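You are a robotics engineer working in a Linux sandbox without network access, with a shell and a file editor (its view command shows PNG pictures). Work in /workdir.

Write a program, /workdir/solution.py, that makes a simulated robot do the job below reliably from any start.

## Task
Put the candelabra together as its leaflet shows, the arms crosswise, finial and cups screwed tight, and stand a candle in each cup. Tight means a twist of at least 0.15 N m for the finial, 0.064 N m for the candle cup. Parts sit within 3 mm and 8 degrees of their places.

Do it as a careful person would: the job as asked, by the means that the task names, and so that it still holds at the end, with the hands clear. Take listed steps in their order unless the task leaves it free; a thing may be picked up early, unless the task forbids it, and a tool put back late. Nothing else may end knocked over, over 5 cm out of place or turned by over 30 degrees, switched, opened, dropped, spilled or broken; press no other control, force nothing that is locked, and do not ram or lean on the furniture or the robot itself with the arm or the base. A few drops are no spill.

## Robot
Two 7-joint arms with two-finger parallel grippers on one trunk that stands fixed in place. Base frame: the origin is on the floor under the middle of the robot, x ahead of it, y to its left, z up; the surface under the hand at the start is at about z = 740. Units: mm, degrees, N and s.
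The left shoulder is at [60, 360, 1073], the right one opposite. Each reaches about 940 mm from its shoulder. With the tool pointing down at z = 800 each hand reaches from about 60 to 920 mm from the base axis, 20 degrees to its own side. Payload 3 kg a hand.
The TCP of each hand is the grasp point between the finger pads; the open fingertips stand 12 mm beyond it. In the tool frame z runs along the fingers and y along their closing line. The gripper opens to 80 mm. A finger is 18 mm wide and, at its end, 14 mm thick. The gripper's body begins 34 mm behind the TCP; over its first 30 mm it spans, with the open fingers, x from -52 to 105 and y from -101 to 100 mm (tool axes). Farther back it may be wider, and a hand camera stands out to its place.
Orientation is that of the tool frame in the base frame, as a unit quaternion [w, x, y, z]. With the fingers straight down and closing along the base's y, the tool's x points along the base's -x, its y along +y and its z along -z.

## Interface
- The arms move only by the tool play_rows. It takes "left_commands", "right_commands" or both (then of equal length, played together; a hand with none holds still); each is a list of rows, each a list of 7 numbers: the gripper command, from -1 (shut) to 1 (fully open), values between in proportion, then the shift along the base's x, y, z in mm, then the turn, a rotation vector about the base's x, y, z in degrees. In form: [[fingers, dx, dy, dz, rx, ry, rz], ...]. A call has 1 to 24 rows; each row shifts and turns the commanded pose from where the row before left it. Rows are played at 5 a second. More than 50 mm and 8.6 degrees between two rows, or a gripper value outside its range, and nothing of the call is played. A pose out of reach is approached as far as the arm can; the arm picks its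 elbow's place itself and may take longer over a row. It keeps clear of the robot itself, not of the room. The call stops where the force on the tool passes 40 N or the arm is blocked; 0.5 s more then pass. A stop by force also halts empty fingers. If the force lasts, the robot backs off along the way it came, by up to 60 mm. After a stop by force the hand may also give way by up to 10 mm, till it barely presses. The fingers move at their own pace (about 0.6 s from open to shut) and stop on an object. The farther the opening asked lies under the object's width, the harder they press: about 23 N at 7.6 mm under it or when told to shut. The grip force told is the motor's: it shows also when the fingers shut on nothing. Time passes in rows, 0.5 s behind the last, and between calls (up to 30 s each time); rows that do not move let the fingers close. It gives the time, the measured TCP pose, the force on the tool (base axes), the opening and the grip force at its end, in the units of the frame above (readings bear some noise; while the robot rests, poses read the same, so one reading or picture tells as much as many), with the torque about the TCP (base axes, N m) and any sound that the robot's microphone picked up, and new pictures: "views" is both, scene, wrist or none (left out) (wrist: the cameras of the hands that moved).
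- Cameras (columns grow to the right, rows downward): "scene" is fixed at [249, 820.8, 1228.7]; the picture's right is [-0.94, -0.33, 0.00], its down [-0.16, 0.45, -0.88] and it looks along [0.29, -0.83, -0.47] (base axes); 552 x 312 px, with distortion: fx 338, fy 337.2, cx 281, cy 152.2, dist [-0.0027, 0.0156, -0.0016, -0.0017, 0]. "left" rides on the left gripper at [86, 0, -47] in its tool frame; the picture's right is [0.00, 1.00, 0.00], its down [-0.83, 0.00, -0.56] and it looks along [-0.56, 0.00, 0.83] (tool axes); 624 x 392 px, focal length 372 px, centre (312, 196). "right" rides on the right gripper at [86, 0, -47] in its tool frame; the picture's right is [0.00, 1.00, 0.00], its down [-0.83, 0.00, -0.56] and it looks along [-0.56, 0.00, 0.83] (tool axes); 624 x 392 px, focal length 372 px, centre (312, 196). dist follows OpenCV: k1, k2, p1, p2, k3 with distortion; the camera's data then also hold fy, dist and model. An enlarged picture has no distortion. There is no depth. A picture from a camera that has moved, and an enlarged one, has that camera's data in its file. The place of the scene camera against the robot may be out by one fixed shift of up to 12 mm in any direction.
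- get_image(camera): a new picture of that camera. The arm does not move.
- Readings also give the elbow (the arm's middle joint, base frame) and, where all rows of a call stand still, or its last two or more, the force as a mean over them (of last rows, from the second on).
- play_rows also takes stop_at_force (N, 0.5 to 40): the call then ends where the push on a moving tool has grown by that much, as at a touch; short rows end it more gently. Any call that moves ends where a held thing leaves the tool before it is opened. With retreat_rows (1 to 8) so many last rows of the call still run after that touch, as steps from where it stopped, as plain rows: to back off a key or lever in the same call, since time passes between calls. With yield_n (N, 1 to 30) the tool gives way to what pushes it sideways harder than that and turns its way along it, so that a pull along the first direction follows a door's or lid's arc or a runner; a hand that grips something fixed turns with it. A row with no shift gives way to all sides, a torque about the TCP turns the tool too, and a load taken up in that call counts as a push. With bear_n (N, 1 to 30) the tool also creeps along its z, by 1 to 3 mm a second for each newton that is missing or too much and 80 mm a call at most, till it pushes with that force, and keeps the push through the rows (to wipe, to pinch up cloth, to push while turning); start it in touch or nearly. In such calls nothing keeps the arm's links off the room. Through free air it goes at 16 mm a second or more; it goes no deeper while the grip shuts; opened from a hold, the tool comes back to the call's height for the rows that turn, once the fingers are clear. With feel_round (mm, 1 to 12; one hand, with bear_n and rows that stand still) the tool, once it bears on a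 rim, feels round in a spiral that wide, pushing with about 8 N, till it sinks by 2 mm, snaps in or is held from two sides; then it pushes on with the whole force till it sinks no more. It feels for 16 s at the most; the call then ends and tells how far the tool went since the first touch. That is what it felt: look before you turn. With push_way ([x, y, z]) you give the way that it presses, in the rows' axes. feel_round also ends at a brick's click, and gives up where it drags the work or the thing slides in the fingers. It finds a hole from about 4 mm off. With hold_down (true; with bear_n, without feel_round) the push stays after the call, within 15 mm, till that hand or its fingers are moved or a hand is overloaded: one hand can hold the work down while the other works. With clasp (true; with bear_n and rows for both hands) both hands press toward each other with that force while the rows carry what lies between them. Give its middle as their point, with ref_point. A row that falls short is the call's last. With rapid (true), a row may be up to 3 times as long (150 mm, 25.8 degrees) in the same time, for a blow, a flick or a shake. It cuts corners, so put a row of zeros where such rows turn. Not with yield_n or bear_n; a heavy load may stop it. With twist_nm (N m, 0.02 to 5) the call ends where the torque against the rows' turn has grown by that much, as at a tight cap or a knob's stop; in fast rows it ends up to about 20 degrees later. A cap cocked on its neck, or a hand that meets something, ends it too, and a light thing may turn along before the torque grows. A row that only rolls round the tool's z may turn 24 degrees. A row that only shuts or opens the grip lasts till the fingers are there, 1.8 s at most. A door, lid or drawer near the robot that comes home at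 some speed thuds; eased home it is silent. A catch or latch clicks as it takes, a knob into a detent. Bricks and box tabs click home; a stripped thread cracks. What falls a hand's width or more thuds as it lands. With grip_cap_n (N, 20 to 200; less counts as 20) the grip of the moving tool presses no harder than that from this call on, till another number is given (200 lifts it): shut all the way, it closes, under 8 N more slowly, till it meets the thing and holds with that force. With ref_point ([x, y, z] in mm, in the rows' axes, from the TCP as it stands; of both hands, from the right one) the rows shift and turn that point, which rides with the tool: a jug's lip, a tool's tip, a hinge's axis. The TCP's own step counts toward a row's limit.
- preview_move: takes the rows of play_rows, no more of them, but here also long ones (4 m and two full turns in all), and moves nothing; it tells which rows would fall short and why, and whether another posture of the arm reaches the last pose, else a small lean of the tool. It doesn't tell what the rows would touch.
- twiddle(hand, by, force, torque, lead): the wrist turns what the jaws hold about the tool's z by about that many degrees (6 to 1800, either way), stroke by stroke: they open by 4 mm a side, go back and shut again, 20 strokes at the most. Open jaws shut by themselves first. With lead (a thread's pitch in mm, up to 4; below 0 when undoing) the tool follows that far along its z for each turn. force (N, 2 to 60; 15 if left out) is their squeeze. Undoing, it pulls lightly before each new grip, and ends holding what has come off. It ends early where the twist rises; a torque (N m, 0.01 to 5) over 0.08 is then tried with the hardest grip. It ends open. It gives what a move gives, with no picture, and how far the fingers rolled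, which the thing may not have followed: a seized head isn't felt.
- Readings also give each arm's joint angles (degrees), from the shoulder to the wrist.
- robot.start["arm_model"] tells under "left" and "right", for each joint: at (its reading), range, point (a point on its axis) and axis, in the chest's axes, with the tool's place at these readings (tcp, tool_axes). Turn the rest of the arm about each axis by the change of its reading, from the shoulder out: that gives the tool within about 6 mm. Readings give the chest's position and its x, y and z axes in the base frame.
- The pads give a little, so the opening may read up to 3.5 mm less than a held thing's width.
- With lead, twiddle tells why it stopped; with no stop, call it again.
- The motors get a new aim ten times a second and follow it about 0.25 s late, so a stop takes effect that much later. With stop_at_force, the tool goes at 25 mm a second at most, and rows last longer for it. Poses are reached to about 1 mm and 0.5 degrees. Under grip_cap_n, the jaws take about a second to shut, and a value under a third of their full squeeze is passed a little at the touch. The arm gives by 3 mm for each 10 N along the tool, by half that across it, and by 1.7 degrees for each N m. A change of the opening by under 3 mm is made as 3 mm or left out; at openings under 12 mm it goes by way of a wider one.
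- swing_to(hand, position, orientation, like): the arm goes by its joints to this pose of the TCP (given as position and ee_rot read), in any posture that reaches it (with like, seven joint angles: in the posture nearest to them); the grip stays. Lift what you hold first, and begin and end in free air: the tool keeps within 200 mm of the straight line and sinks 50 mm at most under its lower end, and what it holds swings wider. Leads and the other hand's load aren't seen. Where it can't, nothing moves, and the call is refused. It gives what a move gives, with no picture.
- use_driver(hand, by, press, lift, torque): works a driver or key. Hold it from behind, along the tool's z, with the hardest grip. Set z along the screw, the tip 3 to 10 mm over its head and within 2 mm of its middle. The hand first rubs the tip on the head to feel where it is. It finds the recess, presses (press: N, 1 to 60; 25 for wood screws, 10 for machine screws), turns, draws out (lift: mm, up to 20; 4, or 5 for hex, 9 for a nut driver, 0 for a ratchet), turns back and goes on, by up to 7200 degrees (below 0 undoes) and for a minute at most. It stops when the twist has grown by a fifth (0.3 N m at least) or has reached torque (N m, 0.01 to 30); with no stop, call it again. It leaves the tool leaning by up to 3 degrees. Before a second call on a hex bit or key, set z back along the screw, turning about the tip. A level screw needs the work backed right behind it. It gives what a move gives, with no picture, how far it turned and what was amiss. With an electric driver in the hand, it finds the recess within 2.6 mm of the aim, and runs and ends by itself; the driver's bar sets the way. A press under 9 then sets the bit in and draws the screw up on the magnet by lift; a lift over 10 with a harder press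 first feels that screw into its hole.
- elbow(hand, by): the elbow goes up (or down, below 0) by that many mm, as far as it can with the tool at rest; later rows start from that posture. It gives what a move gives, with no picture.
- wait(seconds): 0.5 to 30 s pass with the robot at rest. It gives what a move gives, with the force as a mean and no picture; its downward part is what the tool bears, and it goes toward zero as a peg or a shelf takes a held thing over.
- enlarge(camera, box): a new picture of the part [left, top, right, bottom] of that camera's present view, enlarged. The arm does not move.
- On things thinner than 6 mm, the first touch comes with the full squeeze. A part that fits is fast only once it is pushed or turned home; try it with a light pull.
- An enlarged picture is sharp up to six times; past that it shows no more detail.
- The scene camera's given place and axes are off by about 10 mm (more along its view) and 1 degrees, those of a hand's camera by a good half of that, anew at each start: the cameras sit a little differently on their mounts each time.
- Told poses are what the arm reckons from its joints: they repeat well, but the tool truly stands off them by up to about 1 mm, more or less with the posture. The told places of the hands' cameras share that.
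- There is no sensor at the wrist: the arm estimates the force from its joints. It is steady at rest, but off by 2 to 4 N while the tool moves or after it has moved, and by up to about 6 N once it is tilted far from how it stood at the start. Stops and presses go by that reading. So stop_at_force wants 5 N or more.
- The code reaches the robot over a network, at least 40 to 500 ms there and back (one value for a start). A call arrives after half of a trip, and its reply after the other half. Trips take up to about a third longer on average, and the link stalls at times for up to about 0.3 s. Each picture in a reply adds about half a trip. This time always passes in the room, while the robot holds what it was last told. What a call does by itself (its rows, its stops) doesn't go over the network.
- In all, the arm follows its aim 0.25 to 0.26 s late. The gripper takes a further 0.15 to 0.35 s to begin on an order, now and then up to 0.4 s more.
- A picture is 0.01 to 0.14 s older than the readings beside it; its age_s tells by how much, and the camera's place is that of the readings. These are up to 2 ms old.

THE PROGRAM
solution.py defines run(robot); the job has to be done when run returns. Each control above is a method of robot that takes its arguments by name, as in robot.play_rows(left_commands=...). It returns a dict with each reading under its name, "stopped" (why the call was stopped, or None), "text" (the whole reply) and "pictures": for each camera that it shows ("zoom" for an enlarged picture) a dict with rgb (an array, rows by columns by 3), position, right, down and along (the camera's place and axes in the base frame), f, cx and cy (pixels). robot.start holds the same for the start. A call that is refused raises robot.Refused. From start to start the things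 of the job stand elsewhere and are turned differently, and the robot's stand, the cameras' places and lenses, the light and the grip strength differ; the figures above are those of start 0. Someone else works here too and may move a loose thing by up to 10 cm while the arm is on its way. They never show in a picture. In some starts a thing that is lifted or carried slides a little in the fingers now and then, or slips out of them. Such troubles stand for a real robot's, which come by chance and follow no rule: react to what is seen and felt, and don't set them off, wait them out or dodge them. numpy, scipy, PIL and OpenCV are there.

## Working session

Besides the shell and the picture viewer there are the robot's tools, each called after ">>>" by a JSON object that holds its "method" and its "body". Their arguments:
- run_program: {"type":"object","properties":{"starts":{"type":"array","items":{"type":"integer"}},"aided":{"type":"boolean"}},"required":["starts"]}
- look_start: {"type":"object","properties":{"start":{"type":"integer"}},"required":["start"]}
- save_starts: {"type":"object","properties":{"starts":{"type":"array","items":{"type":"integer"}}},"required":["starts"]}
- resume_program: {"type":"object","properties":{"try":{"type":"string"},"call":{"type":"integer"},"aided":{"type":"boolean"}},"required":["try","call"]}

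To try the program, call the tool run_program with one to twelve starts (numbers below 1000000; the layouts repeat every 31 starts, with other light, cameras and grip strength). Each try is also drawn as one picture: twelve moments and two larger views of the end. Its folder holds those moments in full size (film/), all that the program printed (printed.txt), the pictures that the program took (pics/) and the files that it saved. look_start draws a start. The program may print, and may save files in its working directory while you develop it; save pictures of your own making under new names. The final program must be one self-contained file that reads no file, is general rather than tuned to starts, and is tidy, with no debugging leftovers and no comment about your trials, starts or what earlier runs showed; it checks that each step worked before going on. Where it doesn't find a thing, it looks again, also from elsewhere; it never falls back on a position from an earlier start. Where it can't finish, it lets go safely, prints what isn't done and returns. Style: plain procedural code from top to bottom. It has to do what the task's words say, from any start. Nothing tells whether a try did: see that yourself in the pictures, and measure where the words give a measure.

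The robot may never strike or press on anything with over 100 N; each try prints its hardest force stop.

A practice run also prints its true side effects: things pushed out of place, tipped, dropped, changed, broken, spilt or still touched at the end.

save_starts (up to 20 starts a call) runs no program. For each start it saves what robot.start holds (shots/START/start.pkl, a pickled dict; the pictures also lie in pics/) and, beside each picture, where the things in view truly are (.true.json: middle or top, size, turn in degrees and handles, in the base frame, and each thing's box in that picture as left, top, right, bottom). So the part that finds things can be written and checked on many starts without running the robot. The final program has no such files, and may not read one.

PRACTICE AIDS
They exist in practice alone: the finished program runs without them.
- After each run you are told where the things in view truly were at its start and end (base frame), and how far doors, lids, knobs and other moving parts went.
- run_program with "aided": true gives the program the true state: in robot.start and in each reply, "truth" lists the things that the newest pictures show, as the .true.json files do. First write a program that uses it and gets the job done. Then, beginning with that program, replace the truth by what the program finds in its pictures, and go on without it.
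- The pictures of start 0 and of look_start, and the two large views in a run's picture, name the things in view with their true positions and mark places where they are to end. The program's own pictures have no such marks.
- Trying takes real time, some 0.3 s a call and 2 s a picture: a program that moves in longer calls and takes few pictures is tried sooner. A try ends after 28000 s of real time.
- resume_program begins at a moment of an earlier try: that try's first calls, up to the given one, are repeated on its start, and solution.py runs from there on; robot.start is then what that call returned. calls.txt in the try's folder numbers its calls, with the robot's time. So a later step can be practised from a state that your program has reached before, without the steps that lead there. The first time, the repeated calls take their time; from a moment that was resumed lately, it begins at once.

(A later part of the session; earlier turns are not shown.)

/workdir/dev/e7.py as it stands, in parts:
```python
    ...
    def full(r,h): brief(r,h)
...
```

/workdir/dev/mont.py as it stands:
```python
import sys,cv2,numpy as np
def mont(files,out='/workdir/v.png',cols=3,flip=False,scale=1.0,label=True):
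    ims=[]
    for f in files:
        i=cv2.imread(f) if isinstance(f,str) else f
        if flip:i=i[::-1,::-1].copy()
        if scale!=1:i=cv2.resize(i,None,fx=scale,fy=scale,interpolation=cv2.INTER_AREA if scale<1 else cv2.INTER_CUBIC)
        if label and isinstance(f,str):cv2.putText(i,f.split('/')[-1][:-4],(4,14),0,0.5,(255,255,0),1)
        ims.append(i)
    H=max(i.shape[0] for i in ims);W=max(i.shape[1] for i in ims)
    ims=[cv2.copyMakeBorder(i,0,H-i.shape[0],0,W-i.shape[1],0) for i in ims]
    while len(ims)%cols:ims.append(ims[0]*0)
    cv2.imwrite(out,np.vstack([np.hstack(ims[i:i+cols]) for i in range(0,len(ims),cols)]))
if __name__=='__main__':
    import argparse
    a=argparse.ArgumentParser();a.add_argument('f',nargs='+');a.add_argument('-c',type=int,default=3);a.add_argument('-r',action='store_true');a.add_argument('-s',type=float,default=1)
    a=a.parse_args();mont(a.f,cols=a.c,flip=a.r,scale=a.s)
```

```bash
mkdir -p /workdir/src; cd /workdir; cat > src/a_head.py <<'E'
"""Assembles the candelabra: bell cover, long arm, bead, short arm, collar, finial, cups, candles.

Units are mm and degrees. A pose is a 4 x 4 matrix. A thing's own frame has its origin in the
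middle of its underside and z along its axis; an arm runs along its own x.
"""
import cv2
import numpy as np
from scipy import ndimage
from scipy.optimize import least_squares
from scipy.spatial.transform import Rotation

TABLE = 740.0
UP = np.array([0.0, 0.0, 1.0])
HANDS = ("left", "right")


# ---------------------------------------------------------------- poses

def turn(vector):
    """The rotation matrix of a rotation vector in degrees."""
    return cv2.Rodrigues(np.radians(np.asarray(vector, float)))[0]


def turn_vector(rotation):
    return np.degrees(Rotation.from_matrix(rotation).as_rotvec())


def make_pose(position, rotation=np.eye(3)):
    pose = np.eye(4)
    pose[:3, :3] = rotation
    pose[:3, 3] = position
    return pose


def inverse(pose):
    return make_pose(-pose[:3, :3].T @ pose[:3, 3], pose[:3, :3].T)


def apply(pose, points):
    return np.asarray(points, float) @ pose[:3, :3].T + pose[:3, 3]


def shifted(pose, step):
    return make_pose(pose[:3, 3] + step, pose[:3, :3])


def wrap(angle, period=360.0):
    return (angle + period / 2) % period - period / 2


def heading(vector):
    return np.degrees(np.arctan2(vector[1], vector[0]))


def way(angle):
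    return np.array([np.cos(np.radians(angle)), np.sin(np.radians(angle)), 0.0])


def angle_between(a, b):
    return np.degrees(np.arccos(np.clip(np.dot(a, b), -1, 1)))


def tool_axes(yaw, pitch=0.0, roll=0.0):
    """Fingers down, the camera looking toward yaw; pitch lifts the fingers that way."""
    return turn([0, 0, yaw]) @ turn([0, -pitch, 0]) @ turn([roll, 0, 0]) @ np.diag([-1.0, 1.0, -1.0])


def tool_yaw(pose):
    return heading(pose[:3, 1]) - 90.0

E
cat > src/b_shapes.py <<'E'

# ---------------------------------------------------------------- shapes
# A shape is a list of convex pieces, each a set of corner points.

def ring(radius, z, count=40, x=0.0):
    a = (np.arange(count) + 0.5) * 2 * np.pi / count
    return np.stack([x + radius * np.cos(a), radius * np.sin(a), np.full(count, float(z))], 1)


def lathe(*profiles, count=40, x=0.0):
    """Turned pieces, each from a convex list of (radius, height)."""
    return [np.vstack([ring(r, z, count, x) for r, z in profile]) for profile in profiles]


def block(xs, ys, zs):
    return np.array([[x, y, z] for x in xs for y in ys for z in zs], float)


def arm_shape(span, dish_top, tube):
    """A hub, and on each side a tube along the points (x, z) and a dish with its stud."""
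    pieces = lathe([(14.0, 0), (14.0, 13), (13.0, 14)])
    around = ring(4.5, 0, 16)
    for side in (-1, 1):
        pieces += lathe([(9.0, 0), (9.0, dish_top - 2.5)], [(22.0, dish_top - 2.5), (22.0, dish_top)],
                        [(2.5, dish_top), (2.5, dish_top + 7), (1.6, dish_top + 8)], x=side * span)
        hoops = [around[:, [2, 0, 1]] + [side * x, 0, z] for x, z in tube]
        pieces += [np.vstack(pair) for pair in zip(hoops, hoops[1:])]
    return pieces


SPAN = {"long arm": 100.0, "short arm": 64.0}
DISH_TOP = {"long arm": 16.0, "short arm": 15.0}
POST = (lathe([(7.07, 20), (7.07, 127), (5.7, 128)], count=4)
        + lathe([(2.9, 128), (2.9, 143.8), (2.0, 145)], count=24))
SHAPE = {
    "foot": lathe([(64, 0), (64, 16), (60, 20)], count=72),
    "post": POST,
    "bell cover": lathe([(27, 0), (27, 3), (23.5, 10), (15.5, 17)], [(15.5, 17), (12.5, 26)],
                        [(12.5, 26), (13.6, 36)]),
    "long arm": arm_shape(100, 16, [(12, 7), (28, 10), (42, 17), (54, 19), (66, 16), (80, 9), (94, 7)]),
    "bead": lathe([(11.2, 0), (15.5, 5), (18.2, 11), (19, 18), (18.2, 25), (15.5, 31), (11.2, 36)]),
    "short arm": arm_shape(64, 15, [(12, 7), (58, 7)]),
    "collar": lathe([(12, 0), (15.5, 3), (15.5, 9), (12, 12)]),
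    "finial": lathe([(12, 0), (12, 4.5), (8.7, 9)], [(8.7, 9), (8.7, 16)],
                    [(9.8, 16), (13.3, 22.3), (13.3, 36), (0.1, 49)]),
    "cup": lathe([(12.3, 0), (12.3, 11)], [(17, 11), (22, 20), (22, 37.5), (21.3, 39)]),
    "candle": lathe([(17.5, 0), (17.5, 39), (16.8, 40)]),
}
E
cat > src/c_fit.py <<'E'

# ---------------------------------------------------------------- fitting shapes to pictures

def project(view, camera, points):
    local = apply(inverse(camera), points)
    return view["f"] * local[..., :2] / np.maximum(local[..., 2:], 1.0) + view["centre"]


def ground_point(view, pixel, z):
    """Where the ray through a pixel meets the height z."""
    camera = camera_pose(view)
    ray = camera[:3, :3] @ np.append((np.asarray(pixel, float) - view["centre"]) / view["f"], 1.0)
    return camera[:3, 3] + ray * (z - camera[2, 3]) / min(ray[2], -1e-3)


def draw(view, pieces, pose, mask=None):
    """Paints the silhouette of a shape into a mask of the picture's size."""
    if mask is None:
        mask = np.zeros(view["rgb"].shape[:2], np.uint8)
    camera = inverse(pose) @ camera_pose(view)
    for piece in pieces:
        if np.min((piece - camera[:3, 3]) @ camera[:3, 2]) > 8:
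            hull = cv2.convexHull(np.rint(project(view, camera, piece) * 16).astype(np.int32))
            cv2.fillConvexPoly(mask, hull, 1, shift=4)
    return mask


def outline(view, camera, pieces, count):
    """About count points on a shape's silhouette, with their outward normals in the picture.

    The camera's pose and the points are in the shape's own frame.
    """
    starts, ends, hulls = [], [], []
    for piece in pieces:
        if np.min((piece - camera[:3, 3]) @ camera[:3, 2]) > 8:
            flat = project(view, camera, piece)
            order = cv2.convexHull(flat.astype(np.float32), returnPoints=False)[:, 0]
            starts.append(piece[order])
            ends.append(piece[np.roll(order, -1)])
            hulls.append(flat[order])
    if not hulls:
        return np.zeros((0, 3)), np.zeros((0, 2))
    starts, ends = np.vstack(starts), np.vstack(ends)
    sides = project(view, camera, ends) - project(view, camera, starts)
    lengths = np.linalg.norm(sides, axis=1) + 1e-9
    run = np.cumsum(lengths)
    spacing = max(1.0, run[-1] / count)
    marks = np.arange(spacing / 2, run[-1], spacing)
    side = np.searchsorted(run, marks)
    share = 1 - (run[side] - marks) / lengths[side]
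    points = starts[side] + (ends[side] - starts[side]) * share[:, None]
    normals = sides[side][:, ::-1] * [1, -1] / lengths[side, None]
    beyond = project(view, camera, points) + 0.6 * normals
    free = np.ones(len(points), bool)
    for hull in hulls if len(hulls) > 1 else ():
        outward = (np.roll(hull, -1, 0) - hull)[:, ::-1] * [1, -1]
        free &= (beyond @ outward.T - np.sum(hull * outward, 1)).max(1) > 0
    return points[free], normals[free]


def sample(image, pixels):
    pixels = pixels.astype(np.float32)
    return cv2.remap(image, pixels[..., 0], pixels[..., 1], cv2.INTER_LINEAR, borderMode=cv2.BORDER_REPLICATE)


def find_edges(view, material, pixels, normals, reach):
    """Along each normal: how far off the best edge of that material lies, and how clear it is."""
    step = max(0.5, reach / 14)
    half = int(round(max(1.0, step) / step))
    side = 2 * half
    span = int(np.ceil(reach / step))
    offsets = np.arange(-span - side - 1, span + side + 2) * step
    line = pixels[:, None] + offsets[None, :, None] * normals[:, None]
    across = 0.8 * normals[:, None, ::-1] * [1, -1]
    colour = (sample(view["rgb"], line - across) + sample(view["rgb"], line + across)) / 2
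    middle = np.arange(side, len(offsets) - side)
    inner, outer = colour[:, middle - side], colour[:, middle + side]
    slope = np.linalg.norm(colour[:, middle + half] - colour[:, middle - half], axis=2)
    light_in, light_out = inner.sum(2) + 25, outer.sum(2) + 25
    if material == "brass":
        clear = (brassiness(inner) - brassiness(outer)) / 0.2
    elif material == "dark":
        clear = np.log(light_out / light_in) / 0.3
    else:
        clear = np.log(light_in / light_out) / 0.25
    clear = np.clip(clear, 0, 1)
    response = slope * clear * np.exp(-0.5 * (offsets[middle] / reach) ** 2)
    peak = (slope[:, 1:-1] >= slope[:, :-2]) & (slope[:, 1:-1] >= slope[:, 2:])
    best = np.argmax(response[:, 1:-1] * peak, 1) + 1
    row = np.arange(len(best))
    a, b, c = slope[row, best - 1], slope[row, best], slope[row, best + 1]
    fine = np.clip(0.5 * (a - c) / np.minimum(a - 2 * b + c, -1e-6), -0.5, 0.5)
    return offsets[middle[best]] + fine * step, clear[row, best] * peak[row, best - 1]


def brassiness(colour):
    return (colour[..., 0] - colour[..., 2]) / (colour[..., 0] + colour[..., 2] + 12.0)


def match_edges(view, kind, pose, reach, camera=None, hidden=None):
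    """Outline points of a thing with normals, the pixels where its edges were found, and weights."""
    camera = inverse(pose) @ (camera_pose(view) if camera is None else camera)
    points, normals = outline(view, camera, SHAPE[kind], 70 + 50 * len(SHAPE[kind]))
    pixels = project(view, camera, points)
    height, width = view["rgb"].shape[:2]
    shown = np.all((pixels > 2) & (pixels < [width - 3, height - 3]), 1)
    column, row = np.rint(pixels[shown]).astype(int).T
    shown[shown] = (view["hidden"] if hidden is None else hidden)[row, column] == 0
    points, normals, pixels = points[shown], normals[shown], pixels[shown]
    offsets = weights = np.zeros(0)
    if len(points):
        offsets, weights = find_edges(view, MATERIAL.get(kind, "brass"), pixels, normals, reach)
    return {"points": points, "normals": normals, "found": pixels + offsets[:, None] * normals,
            "offsets": offsets, "weights": weights, "shown": shown.mean() if len(shown) else 0.0}


def misfit(view, camera, pose, match):
    pixels = project(view, inverse(pose) @ camera, match["points"])
    return np.sum((pixels - match["found"]) * match["normals"], 1)


def nudged(pose, change, pivot):
    """The pose shifted by change[:3] and turned by change[3:] about a point of its own."""
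    rotation = turn(change[3:]) @ pose[:3, :3]
    return make_pose(apply(pose, pivot) + change[:3] - rotation @ pivot, rotation)


def robust_solve(residuals, weights, slack, offset, scale):
    """The change that best removes the residuals, outliers aside; offset + change is held to slack."""
    free = np.flatnonzero(slack > 0)
    base = residuals(np.zeros(len(slack)))
    slopes = np.stack([(residuals(0.01 * np.eye(len(slack))[i]) - base) / 0.01 for i in free], 1)
    step = np.zeros(len(free))
    for _ in range(6):
        trust = weights / (1 + ((base + slopes @ step) / scale) ** 2) ** 2
        normal = slopes.T @ (slopes * trust[:, None]) + np.diag(slack[free] ** -2.0)
        step = -np.linalg.solve(normal, slopes.T @ (trust * base) + offset[free] / slack[free] ** 2)
    change = np.zeros(len(slack))
    change[free] = step
    return change


def fit(views, kind, pose, slack, reach=6.0):
    """Fits a thing's pose to the edges in the views.

    slack tells how far it may shift along and turn about the base's x, y and z (0: not at all).
    Returns the pose, the share of its visible outline that lies on edges, and the share visible.
    """
    slack, total = np.asarray(slack, float), np.zeros(6)
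    pivot = np.vstack(SHAPE[kind]).mean(0)
    cameras = [camera_pose(view) for view in views]
    reaches = [reach * 0.6 ** i for i in range(9) if reach * 0.6 ** i > 2.0] + [2.0, 2.0]
    for reach in reaches:
        matches = [match_edges(view, kind, pose, reach) for view in views]
        weights = np.concatenate([match["weights"] for match in matches])
        if weights.sum() < 5:
            return pose, 0.0, max(match["shown"] for match in matches)

        def residuals(change):
            moved = nudged(pose, change, pivot)
            return np.concatenate([misfit(v, c, moved, m) for v, c, m in zip(views, cameras, matches)])

        change = robust_solve(residuals, weights, slack, total, 0.6 * reach)
        errors = residuals(change)
        pose, total = nudged(pose, change, pivot), total + change
    support = np.mean((np.abs(errors) < 1.2) & (weights > 0.4))
    return pose, float(support), max(match["shown"] for match in matches)

E
cat > dev/vis.py <<'E'
import sys,json,glob,os
src=''.join(open(f'/workdir/src/{n}.py').read() for n in ('a_head','b_shapes','c_fit'))
exec(src)
MATERIAL={'foot':'dark','bead':'dark','candle':'wax'}
MOUNT={'left':np.eye(4),'right':np.eye(4)}
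def camera_pose(view): return view['told']@MOUNT[view['hand']]
def load(f,hand):
    d=json.load(open(f+'.json')); rgb=cv2.imread(f+'.png')[...,::-1].astype('f4')
    R=np.array([d['right'],d['down'],d['along']]).T; u,_,vt=np.linalg.svd(R)
    return dict(rgb=np.ascontiguousarray(rgb),told=make_pose(d['position'],u@vt),f=d['f'],centre=np.array([d['cx'],d['cy']])-0.5,hand=hand,hidden=np.zeros(rgb.shape[:2],np.uint8),name=f)
def overlay(view,items,k=1):
    im=cv2.resize(view['rgb'][...,::-1].clip(0,255).astype('u1'),None,fx=k,fy=k,interpolation=cv2.INTER_CUBIC)
    for kind,pose in items:
        cam=inverse(pose)@camera_pose(view)
        p,n=outline(view,cam,SHAPE[kind],150*len(SHAPE[kind]))
        for u,v in (project(view,cam,p)+0.5)*k-0.5:
            if 0<=u<im.shape[1]-1 and 0<=v<im.shape[0]-1: im[int(round(v)),int(round(u))]=(255,0,255)
    return im
E
cat > dev/cal0.py <<'E'
from vis import *
from mont import mont
import pickle
D='/workdir/runs/005_start0/'
L='bell_s fin_t fin_s fin_e short_s short_t long_t bead_s collar_s cup_t'.split();Rr='foot_s post_t cup_s candle_s long_s'.split()
V=[load(D+n+'_full','left') for n in L]+[load(D+n+'_full','right') for n in Rr]+[load(D+'pics/000_left','left'),load(D+'pics/000_right','right')]
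for v in V: v['hidden'][310:,80:210]=1;v['hidden'][310:,440:590]=1
def P(x,y,a=0): return make_pose([x,y,740],turn([0,0,a]))
T=[['foot',P(473,-125,38)],['post',P(473,-125,38)],['bell cover',P(663,113)],['long arm',P(793,25,-80)],['bead',P(414,169)],['short arm',P(490,376,-131)],['collar',P(911,216)],
 ['cup',P(600,27)],['cup',P(568,-259)],['cup',P(425,-412)],['cup',P(767,-146)],['candle',P(700,-264)],['candle',P(646,-329)],['candle',P(707,-431)],['candle',P(642,-516)],
 ['finial',make_pose(np.array([629,307,753.3])-24.5*way(196),turn([0,0,196])@turn([0,90,0]))]]
def bundle(V,T,reaches):
  for reach in reaches:
    M=[(v,i,match_edges(v,k,p,reach)) for v in V for i,(k,p) in enumerate(T)]
    M=[m for m in M if len(m[2]['points'])>10]
    def un(x):
        mo={h:MOUNT[h]@make_pose(x[6*j:6*j+3],turn(x[6*j+3:6*j+6])) for j,h in enumerate(HANDS)}
        return mo,[nudged(p,np.array([x[12+3*i],x[13+3*i],0,0,0,x[14+3*i]]),np.zeros(3)) for i,(k,p) in enumerate(T)]
    def res(x):
        mo,ps=un(x)
        return np.concatenate([misfit(v,v['told']@mo[v['hand']],ps[i],m) for v,i,m in M])
    w=np.concatenate([m[2]['weights'] for m in M])
    sl=np.array([5,5,5,1,1,1]*2+sum([[0.3,0.3,0.3 if k in('post','long arm','short arm','finial') else 0] for k,p in T],[]))
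    x=robust_solve(res,w,sl,np.zeros(len(sl)),0.6*reach)
    r=res(x);mo,ps=un(x);MOUNT.update(mo)
    for t,p in zip(T,ps):t[1]=p
    print(reach,len(r),np.median(np.abs(r[w>.4])).round(2),[(MOUNT[h][:3,3].round(2),turn_vector(MOUNT[h][:3,:3]).round(2)) for h in HANDS])
if __name__=='__main__':
    bundle(V,T,[14,10,7,5,3,2,2])
    for k,p in T: print(k,p[:3,3].round(1))
    pickle.dump((MOUNT,T),open('/workdir/dev/cal0.pkl','wb'))
    Z=[load(D+n,'left') for n in 'bell_s fin_s short_s short_t bead_s collar_s'.split()]+[load(D+n,'right') for n in 'foot_s post_s post_t cup_s candle_s long_s'.split()]
    mont([overlay(v,T) for v in Z],flip=True)
E
cd dev; time python3 cal0.py; python3 -c "
import pickle
print([[pickle.load(open(f'/workdir/shots/{s}/start.pkl','rb'))['pictures'][h]['f'] for h in('left','right')] for s in range(12)])"
```

```text
14 16705 1.53 [(array([-3.98, -1.41, -9.16]), array([-0.23, -0.04,  0.11])), (array([-3.54,  2.15,  7.78]), array([-0.8 ,  0.14,  0.02]))]
10 16739 1.04 [(array([-5.32, -1.79, -9.83]), array([-0.3 ,  0.05,  0.12])), (array([-3.08,  4.46,  8.07]), array([-0.58,  0.1 , -0.04]))]
7 16775 0.9 [(array([-5.37, -1.89, -9.49]), array([-0.32,  0.04,  0.09])), (array([-3.05,  5.38,  7.54]), array([-0.47,  0.08, -0.08]))]
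5 16776 0.8 [(array([-5.19, -1.99, -9.37]), array([-0.33,  0.02,  0.09])), (array([-2.8 ,  6.26,  7.15]), array([-0.37,  0.05, -0.13]))]
3 16785 0.66 [(array([-4.82, -1.99, -9.32]), array([-0.33, -0.02,  0.08])), (array([-2.39,  6.75,  6.97]), array([-0.3 ,  0.01, -0.16]))]
2 16769 0.56 [(array([-4.59, -1.92, -9.27]), array([-0.32, -0.03,  0.1 ])), (array([-2.25,  7.  ,  6.9 ]), array([-0.26, -0.01, -0.17]))]
2 16776 0.55 [(array([-4.45, -1.91, -9.26]), array([-0.32, -0.04,  0.1 ])), (array([-2.22,  7.06,  6.89]), array([-0.25, -0.02, -0.17]))]
foot [ 474.3 -125.6  740. ]
post [ 474.3 -123.8  740. ]
bell cover [663.2 113.5 740. ]
long arm [794.  25. 740.]
bead [414.3 168.1 740. ]
short arm [490.4 375.3 740. ]
collar [912.7 216.5 740. ]
cup [600.5  27.  740. ]
cup [ 569.2 -259.2  740. ]
cup [ 425.  -412.8  740. ]
cup [ 768.2 -146.7  740. ]
candle [ 706.9 -262.1  740. ]
candle [ 650.8 -328.4  740. ]
candle [ 718.2 -432.9  740. ]
candle [ 649.  -519.2  740. ]
finial [652.4 313.3 753.3]
[[371.8, 371.8], [371.8, 371.8], [371.8, 371.8], [371.8, 371.8], [371.8, 371.8], [371.8, 371.8], [371.8, 371.8], [371.8, 371.8], [371.8, 371.8], [371.8, 371.8], [371.8, 371.8], [371.8, 371.8]]
real	0m3.941s
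user	0m4.568s
sys	0m0.283s
```

View /workdir/v.png

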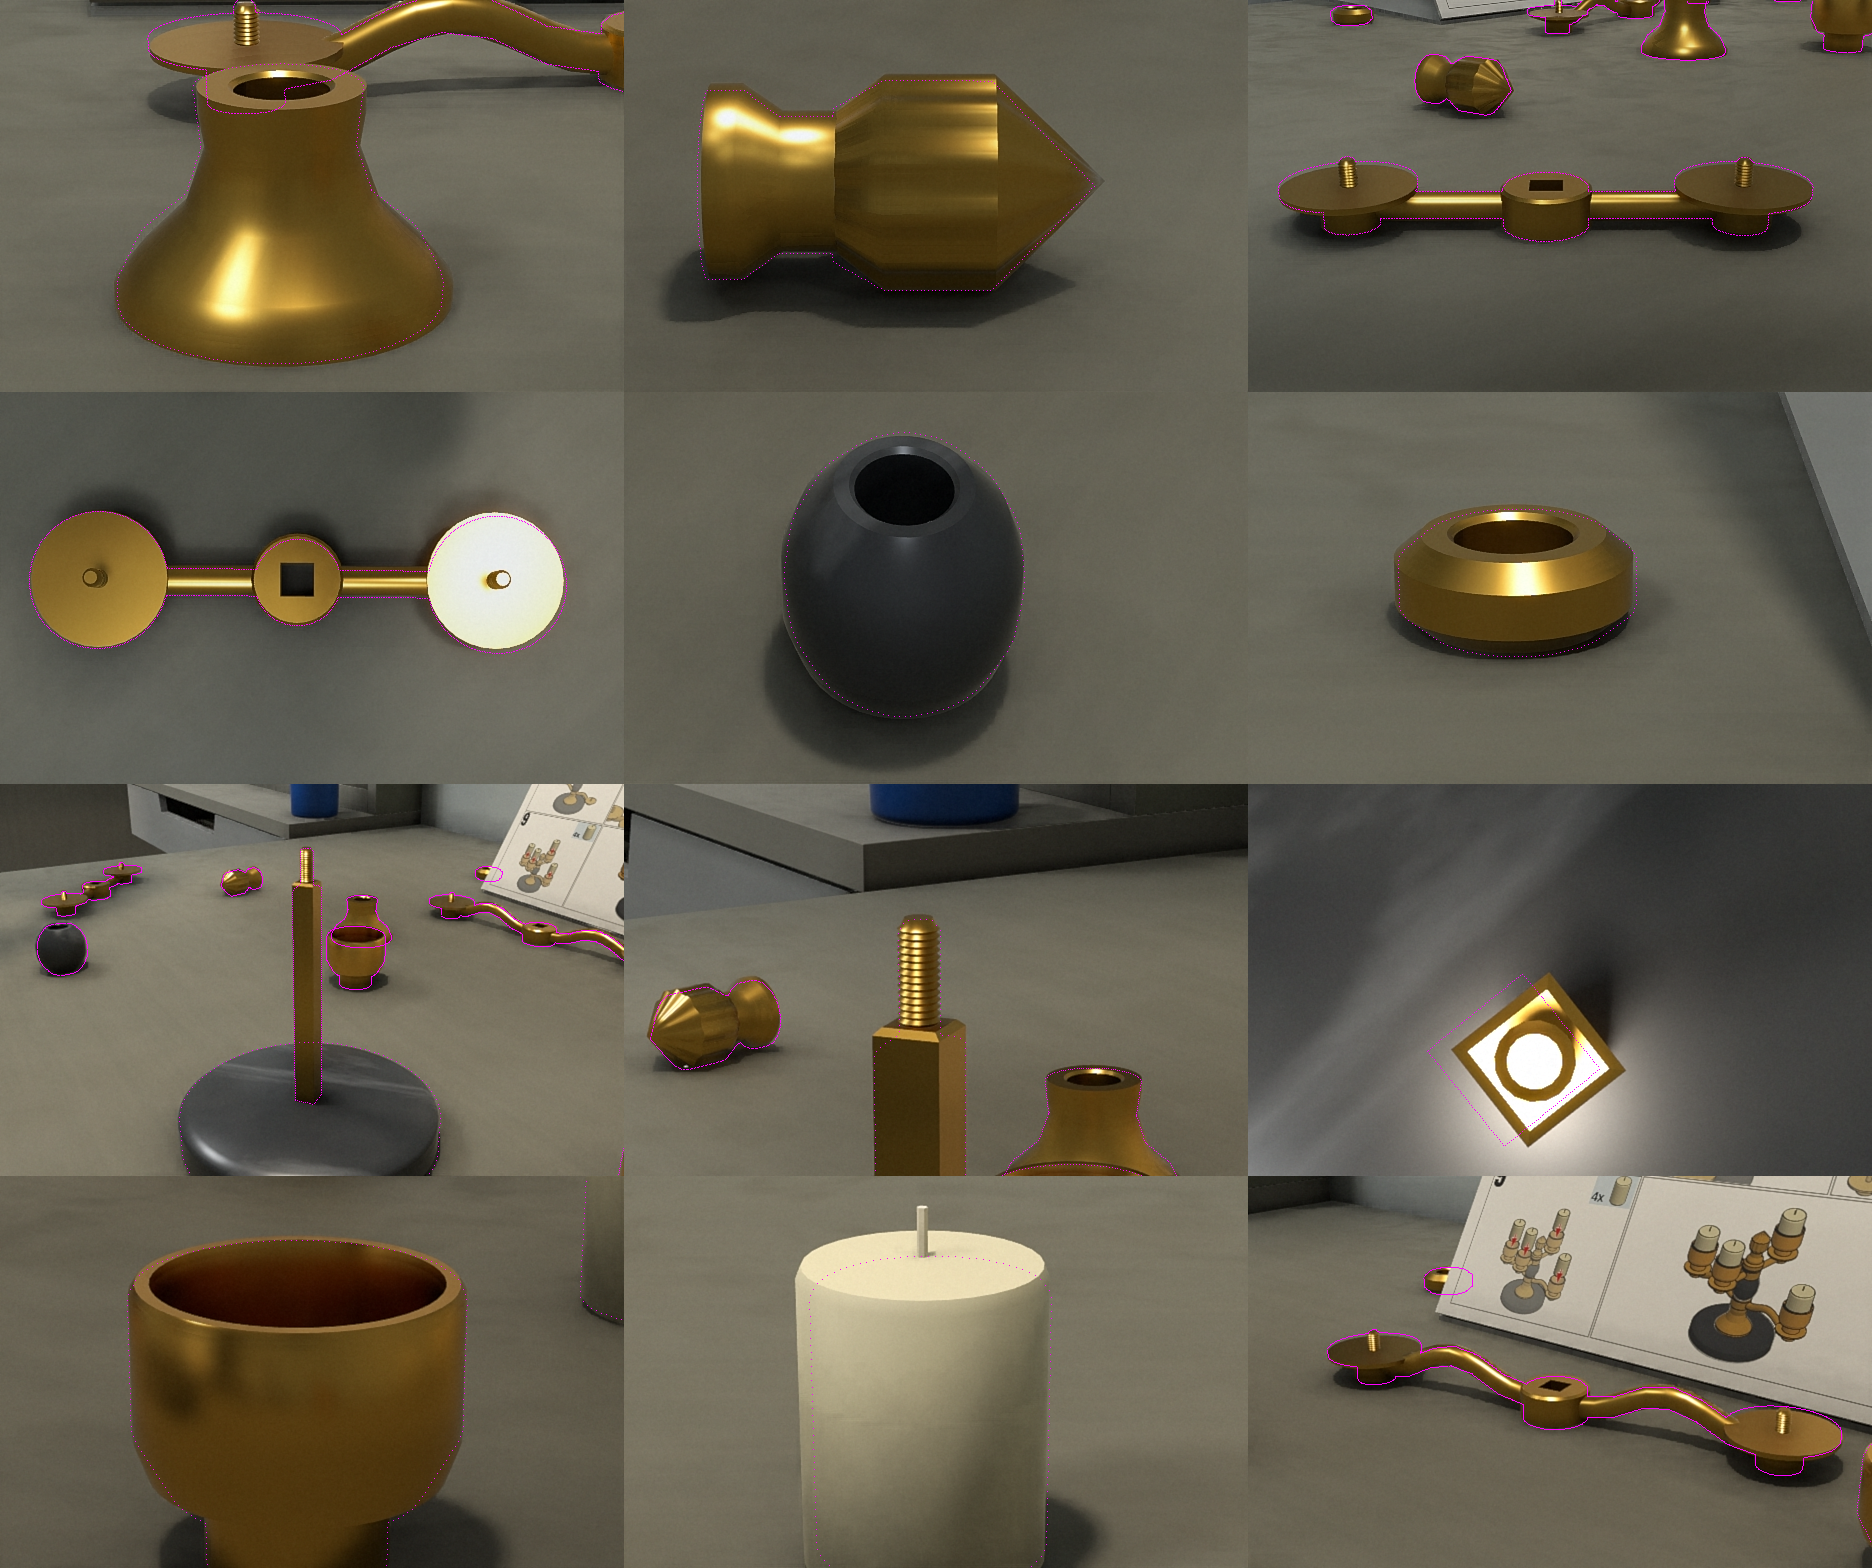

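```bash
cd /workdir; sed -i 's/lathe(\[(17.5, 0), (17.5, 39), (16.8, 40)\])/lathe([(17.5, 0), (17.5, 45.5), (16.8, 47)])/' src/b_shapes.py
cat > src/d_arm.py <<'E'

# ---------------------------------------------------------------- moving the arms

SHOULDER = {"left": np.array([60.0, 360.0, 1073.0]), "right": np.array([60.0, -360.0, 1073.0])}
WRIST_MIDDLE = {"left": -45.0, "right": 45.0}
WRIST_RANGE = 164.0
UPPER_ARM, FOREARM = 326.6, 392.8
PARK = {"left": make_pose([350, 400, 1080], tool_axes(0)), "right": make_pose([350, -370, 1080], tool_axes(0))}

state = {}


def note(reply):
    state["reply"] = reply
    return reply


def reading(hand, name):
    return state["reply"][f"{hand}_{name}"]


def measured(hand):
    w, x, y, z = reading(hand, "ee_rot")
    return make_pose(reading(hand, "position"), Rotation.from_quat([x, y, z, w]).as_matrix())


def unit(vectors):
    return vectors / np.maximum(np.linalg.norm(vectors, axis=-1, keepdims=True), 1e-9)


def posture(hand, poses):
    """The elbow-up posture for each tool pose: reach used, last joint's angle, wrist centre and axis."""
    along = poses[:, :3, 2]
    flange = poses[:, :3, 3] - 207 * along
    radial = unit((flange - SHOULDER[hand]) * [1, 1, 0])
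    lead = radial + 0.3 * UP * np.sum(along * radial, 1, keepdims=True)
    for _ in range(5):
        offset = unit(lead - along * np.sum(lead * along, 1, keepdims=True))
        wrist = flange - 88 * offset
        reach = np.linalg.norm(wrist - SHOULDER[hand], axis=1)
        line = (wrist - SHOULDER[hand]) / reach[:, None]
        above = unit(UP - line * line[:, 2:])
        bend = np.arccos(np.clip((reach ** 2 + FOREARM ** 2 - UPPER_ARM ** 2) / (2 * reach * FOREARM), -1, 1))
        dip = (bend + np.radians(12.1 - 25.0))[:, None]
        lead = line * np.cos(dip) - above * np.sin(dip)
    last = np.degrees(np.arctan2(-np.sum(offset * poses[:, :3, 1], 1), -np.sum(offset * poses[:, :3, 0], 1)))
    return reach, wrap(last - WRIST_MIDDLE[hand]), wrist, np.cross(offset, along)


def tool_angles(hand, pose):
    """Yaw, pitch and roll of a tool pose, the yaw on the side that the last joint allows."""
    yaw, pitch, roll = Rotation.from_matrix(pose[:3, :3] @ np.diag([-1.0, 1.0, -1.0])).as_euler("ZYX", degrees=True)
    middle = heading(pose[:3, 3] - SHOULDER[hand]) + WRIST_MIDDLE[hand]
    return np.array([middle + wrap(yaw - middle), -pitch, roll])


def between(hand, start, goal, mm=30.0, degrees=7.5):
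    """Poses from start (left out) to goal, setting off and arriving gently."""
    first, last = tool_angles(hand, start), tool_angles(hand, goal)
    size = max(np.linalg.norm(goal[:3, 3] - start[:3, 3]) / mm, np.abs(last - first).sum() / degrees)
    if size <= 1:
        return [goal]
    speeds = np.ones(int(np.ceil(size)) + 1)
    speeds[[0, -1]] = 0.5
    return [make_pose(start[:3, 3] + (goal[:3, 3] - start[:3, 3]) * share, tool_axes(*first + (last - first) * share))
            for share in np.cumsum(speeds) / speeds.sum()]


def rows_for(hand, start, poses):
    fingers = state["opening"][hand] / 40 - 1
    return [[float(v) for v in (fingers, *(b[:3, 3] - a[:3, 3]), *turn_vector(b[:3, :3] @ a[:3, :3].T))]
            for a, b in zip([start] + poses, poses)]


def play(hand, poses, **options):
    """Moves the tool through the poses. Returns why it was stopped, or None."""
    for first in range(0, len(poses), 24):
        part = poses[first:first + 24]
        rows = rows_for(hand, state["aim"][hand], part)
        reply = note(state["robot"].play_rows(**{f"{hand}_commands": rows}, **options))
        if reply["stopped"] or "out of reach" in reply["text"]:
            state["aim"][hand] = measured(hand)
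            return reply["stopped"] or "out of reach"
        state["aim"][hand] = part[-1]
    return None

E
cat > dev/e8.py <<'E'
def run(robot):
    state.update(robot=robot,reply=robot.start,opening={'left':80,'right':80})
    state['aim']={h:measured(h) for h in HANDS}
    def go(h,*ps,**kw):
        L=[];a=state['aim'][h]
        for p in ps: L+=between(h,a,p,45,8);a=p
        s=play(h,L+[a]*3,**kw)
        if s: print('STOP',s)
    for h in HANDS:
        a=state['aim'][h].copy();a[2,3]=1080
        go(h,a,PARK[h])
    for h,s in(('left',1),('right',-1)):
        for x,y,yaw in((360,350,0),(640,330,0),(620,250,-90),(640,60,0),(360,40,0)):
            P=make_pose([x,s*y,1080],tool_axes(s*yaw))
            go(h,P,views='wrist')
            if h=='left':print(np.round(measured(h)[:3,3]-P[:3,3],1),reading(h,'joint angles'),[np.round(v[0],0) for v in posture(h,P[None])[:2]])
        go(h,PARK[h])
E
cat src/a_head.py src/d_arm.py dev/e8.py > solution.py
```

```text
(no output)
```

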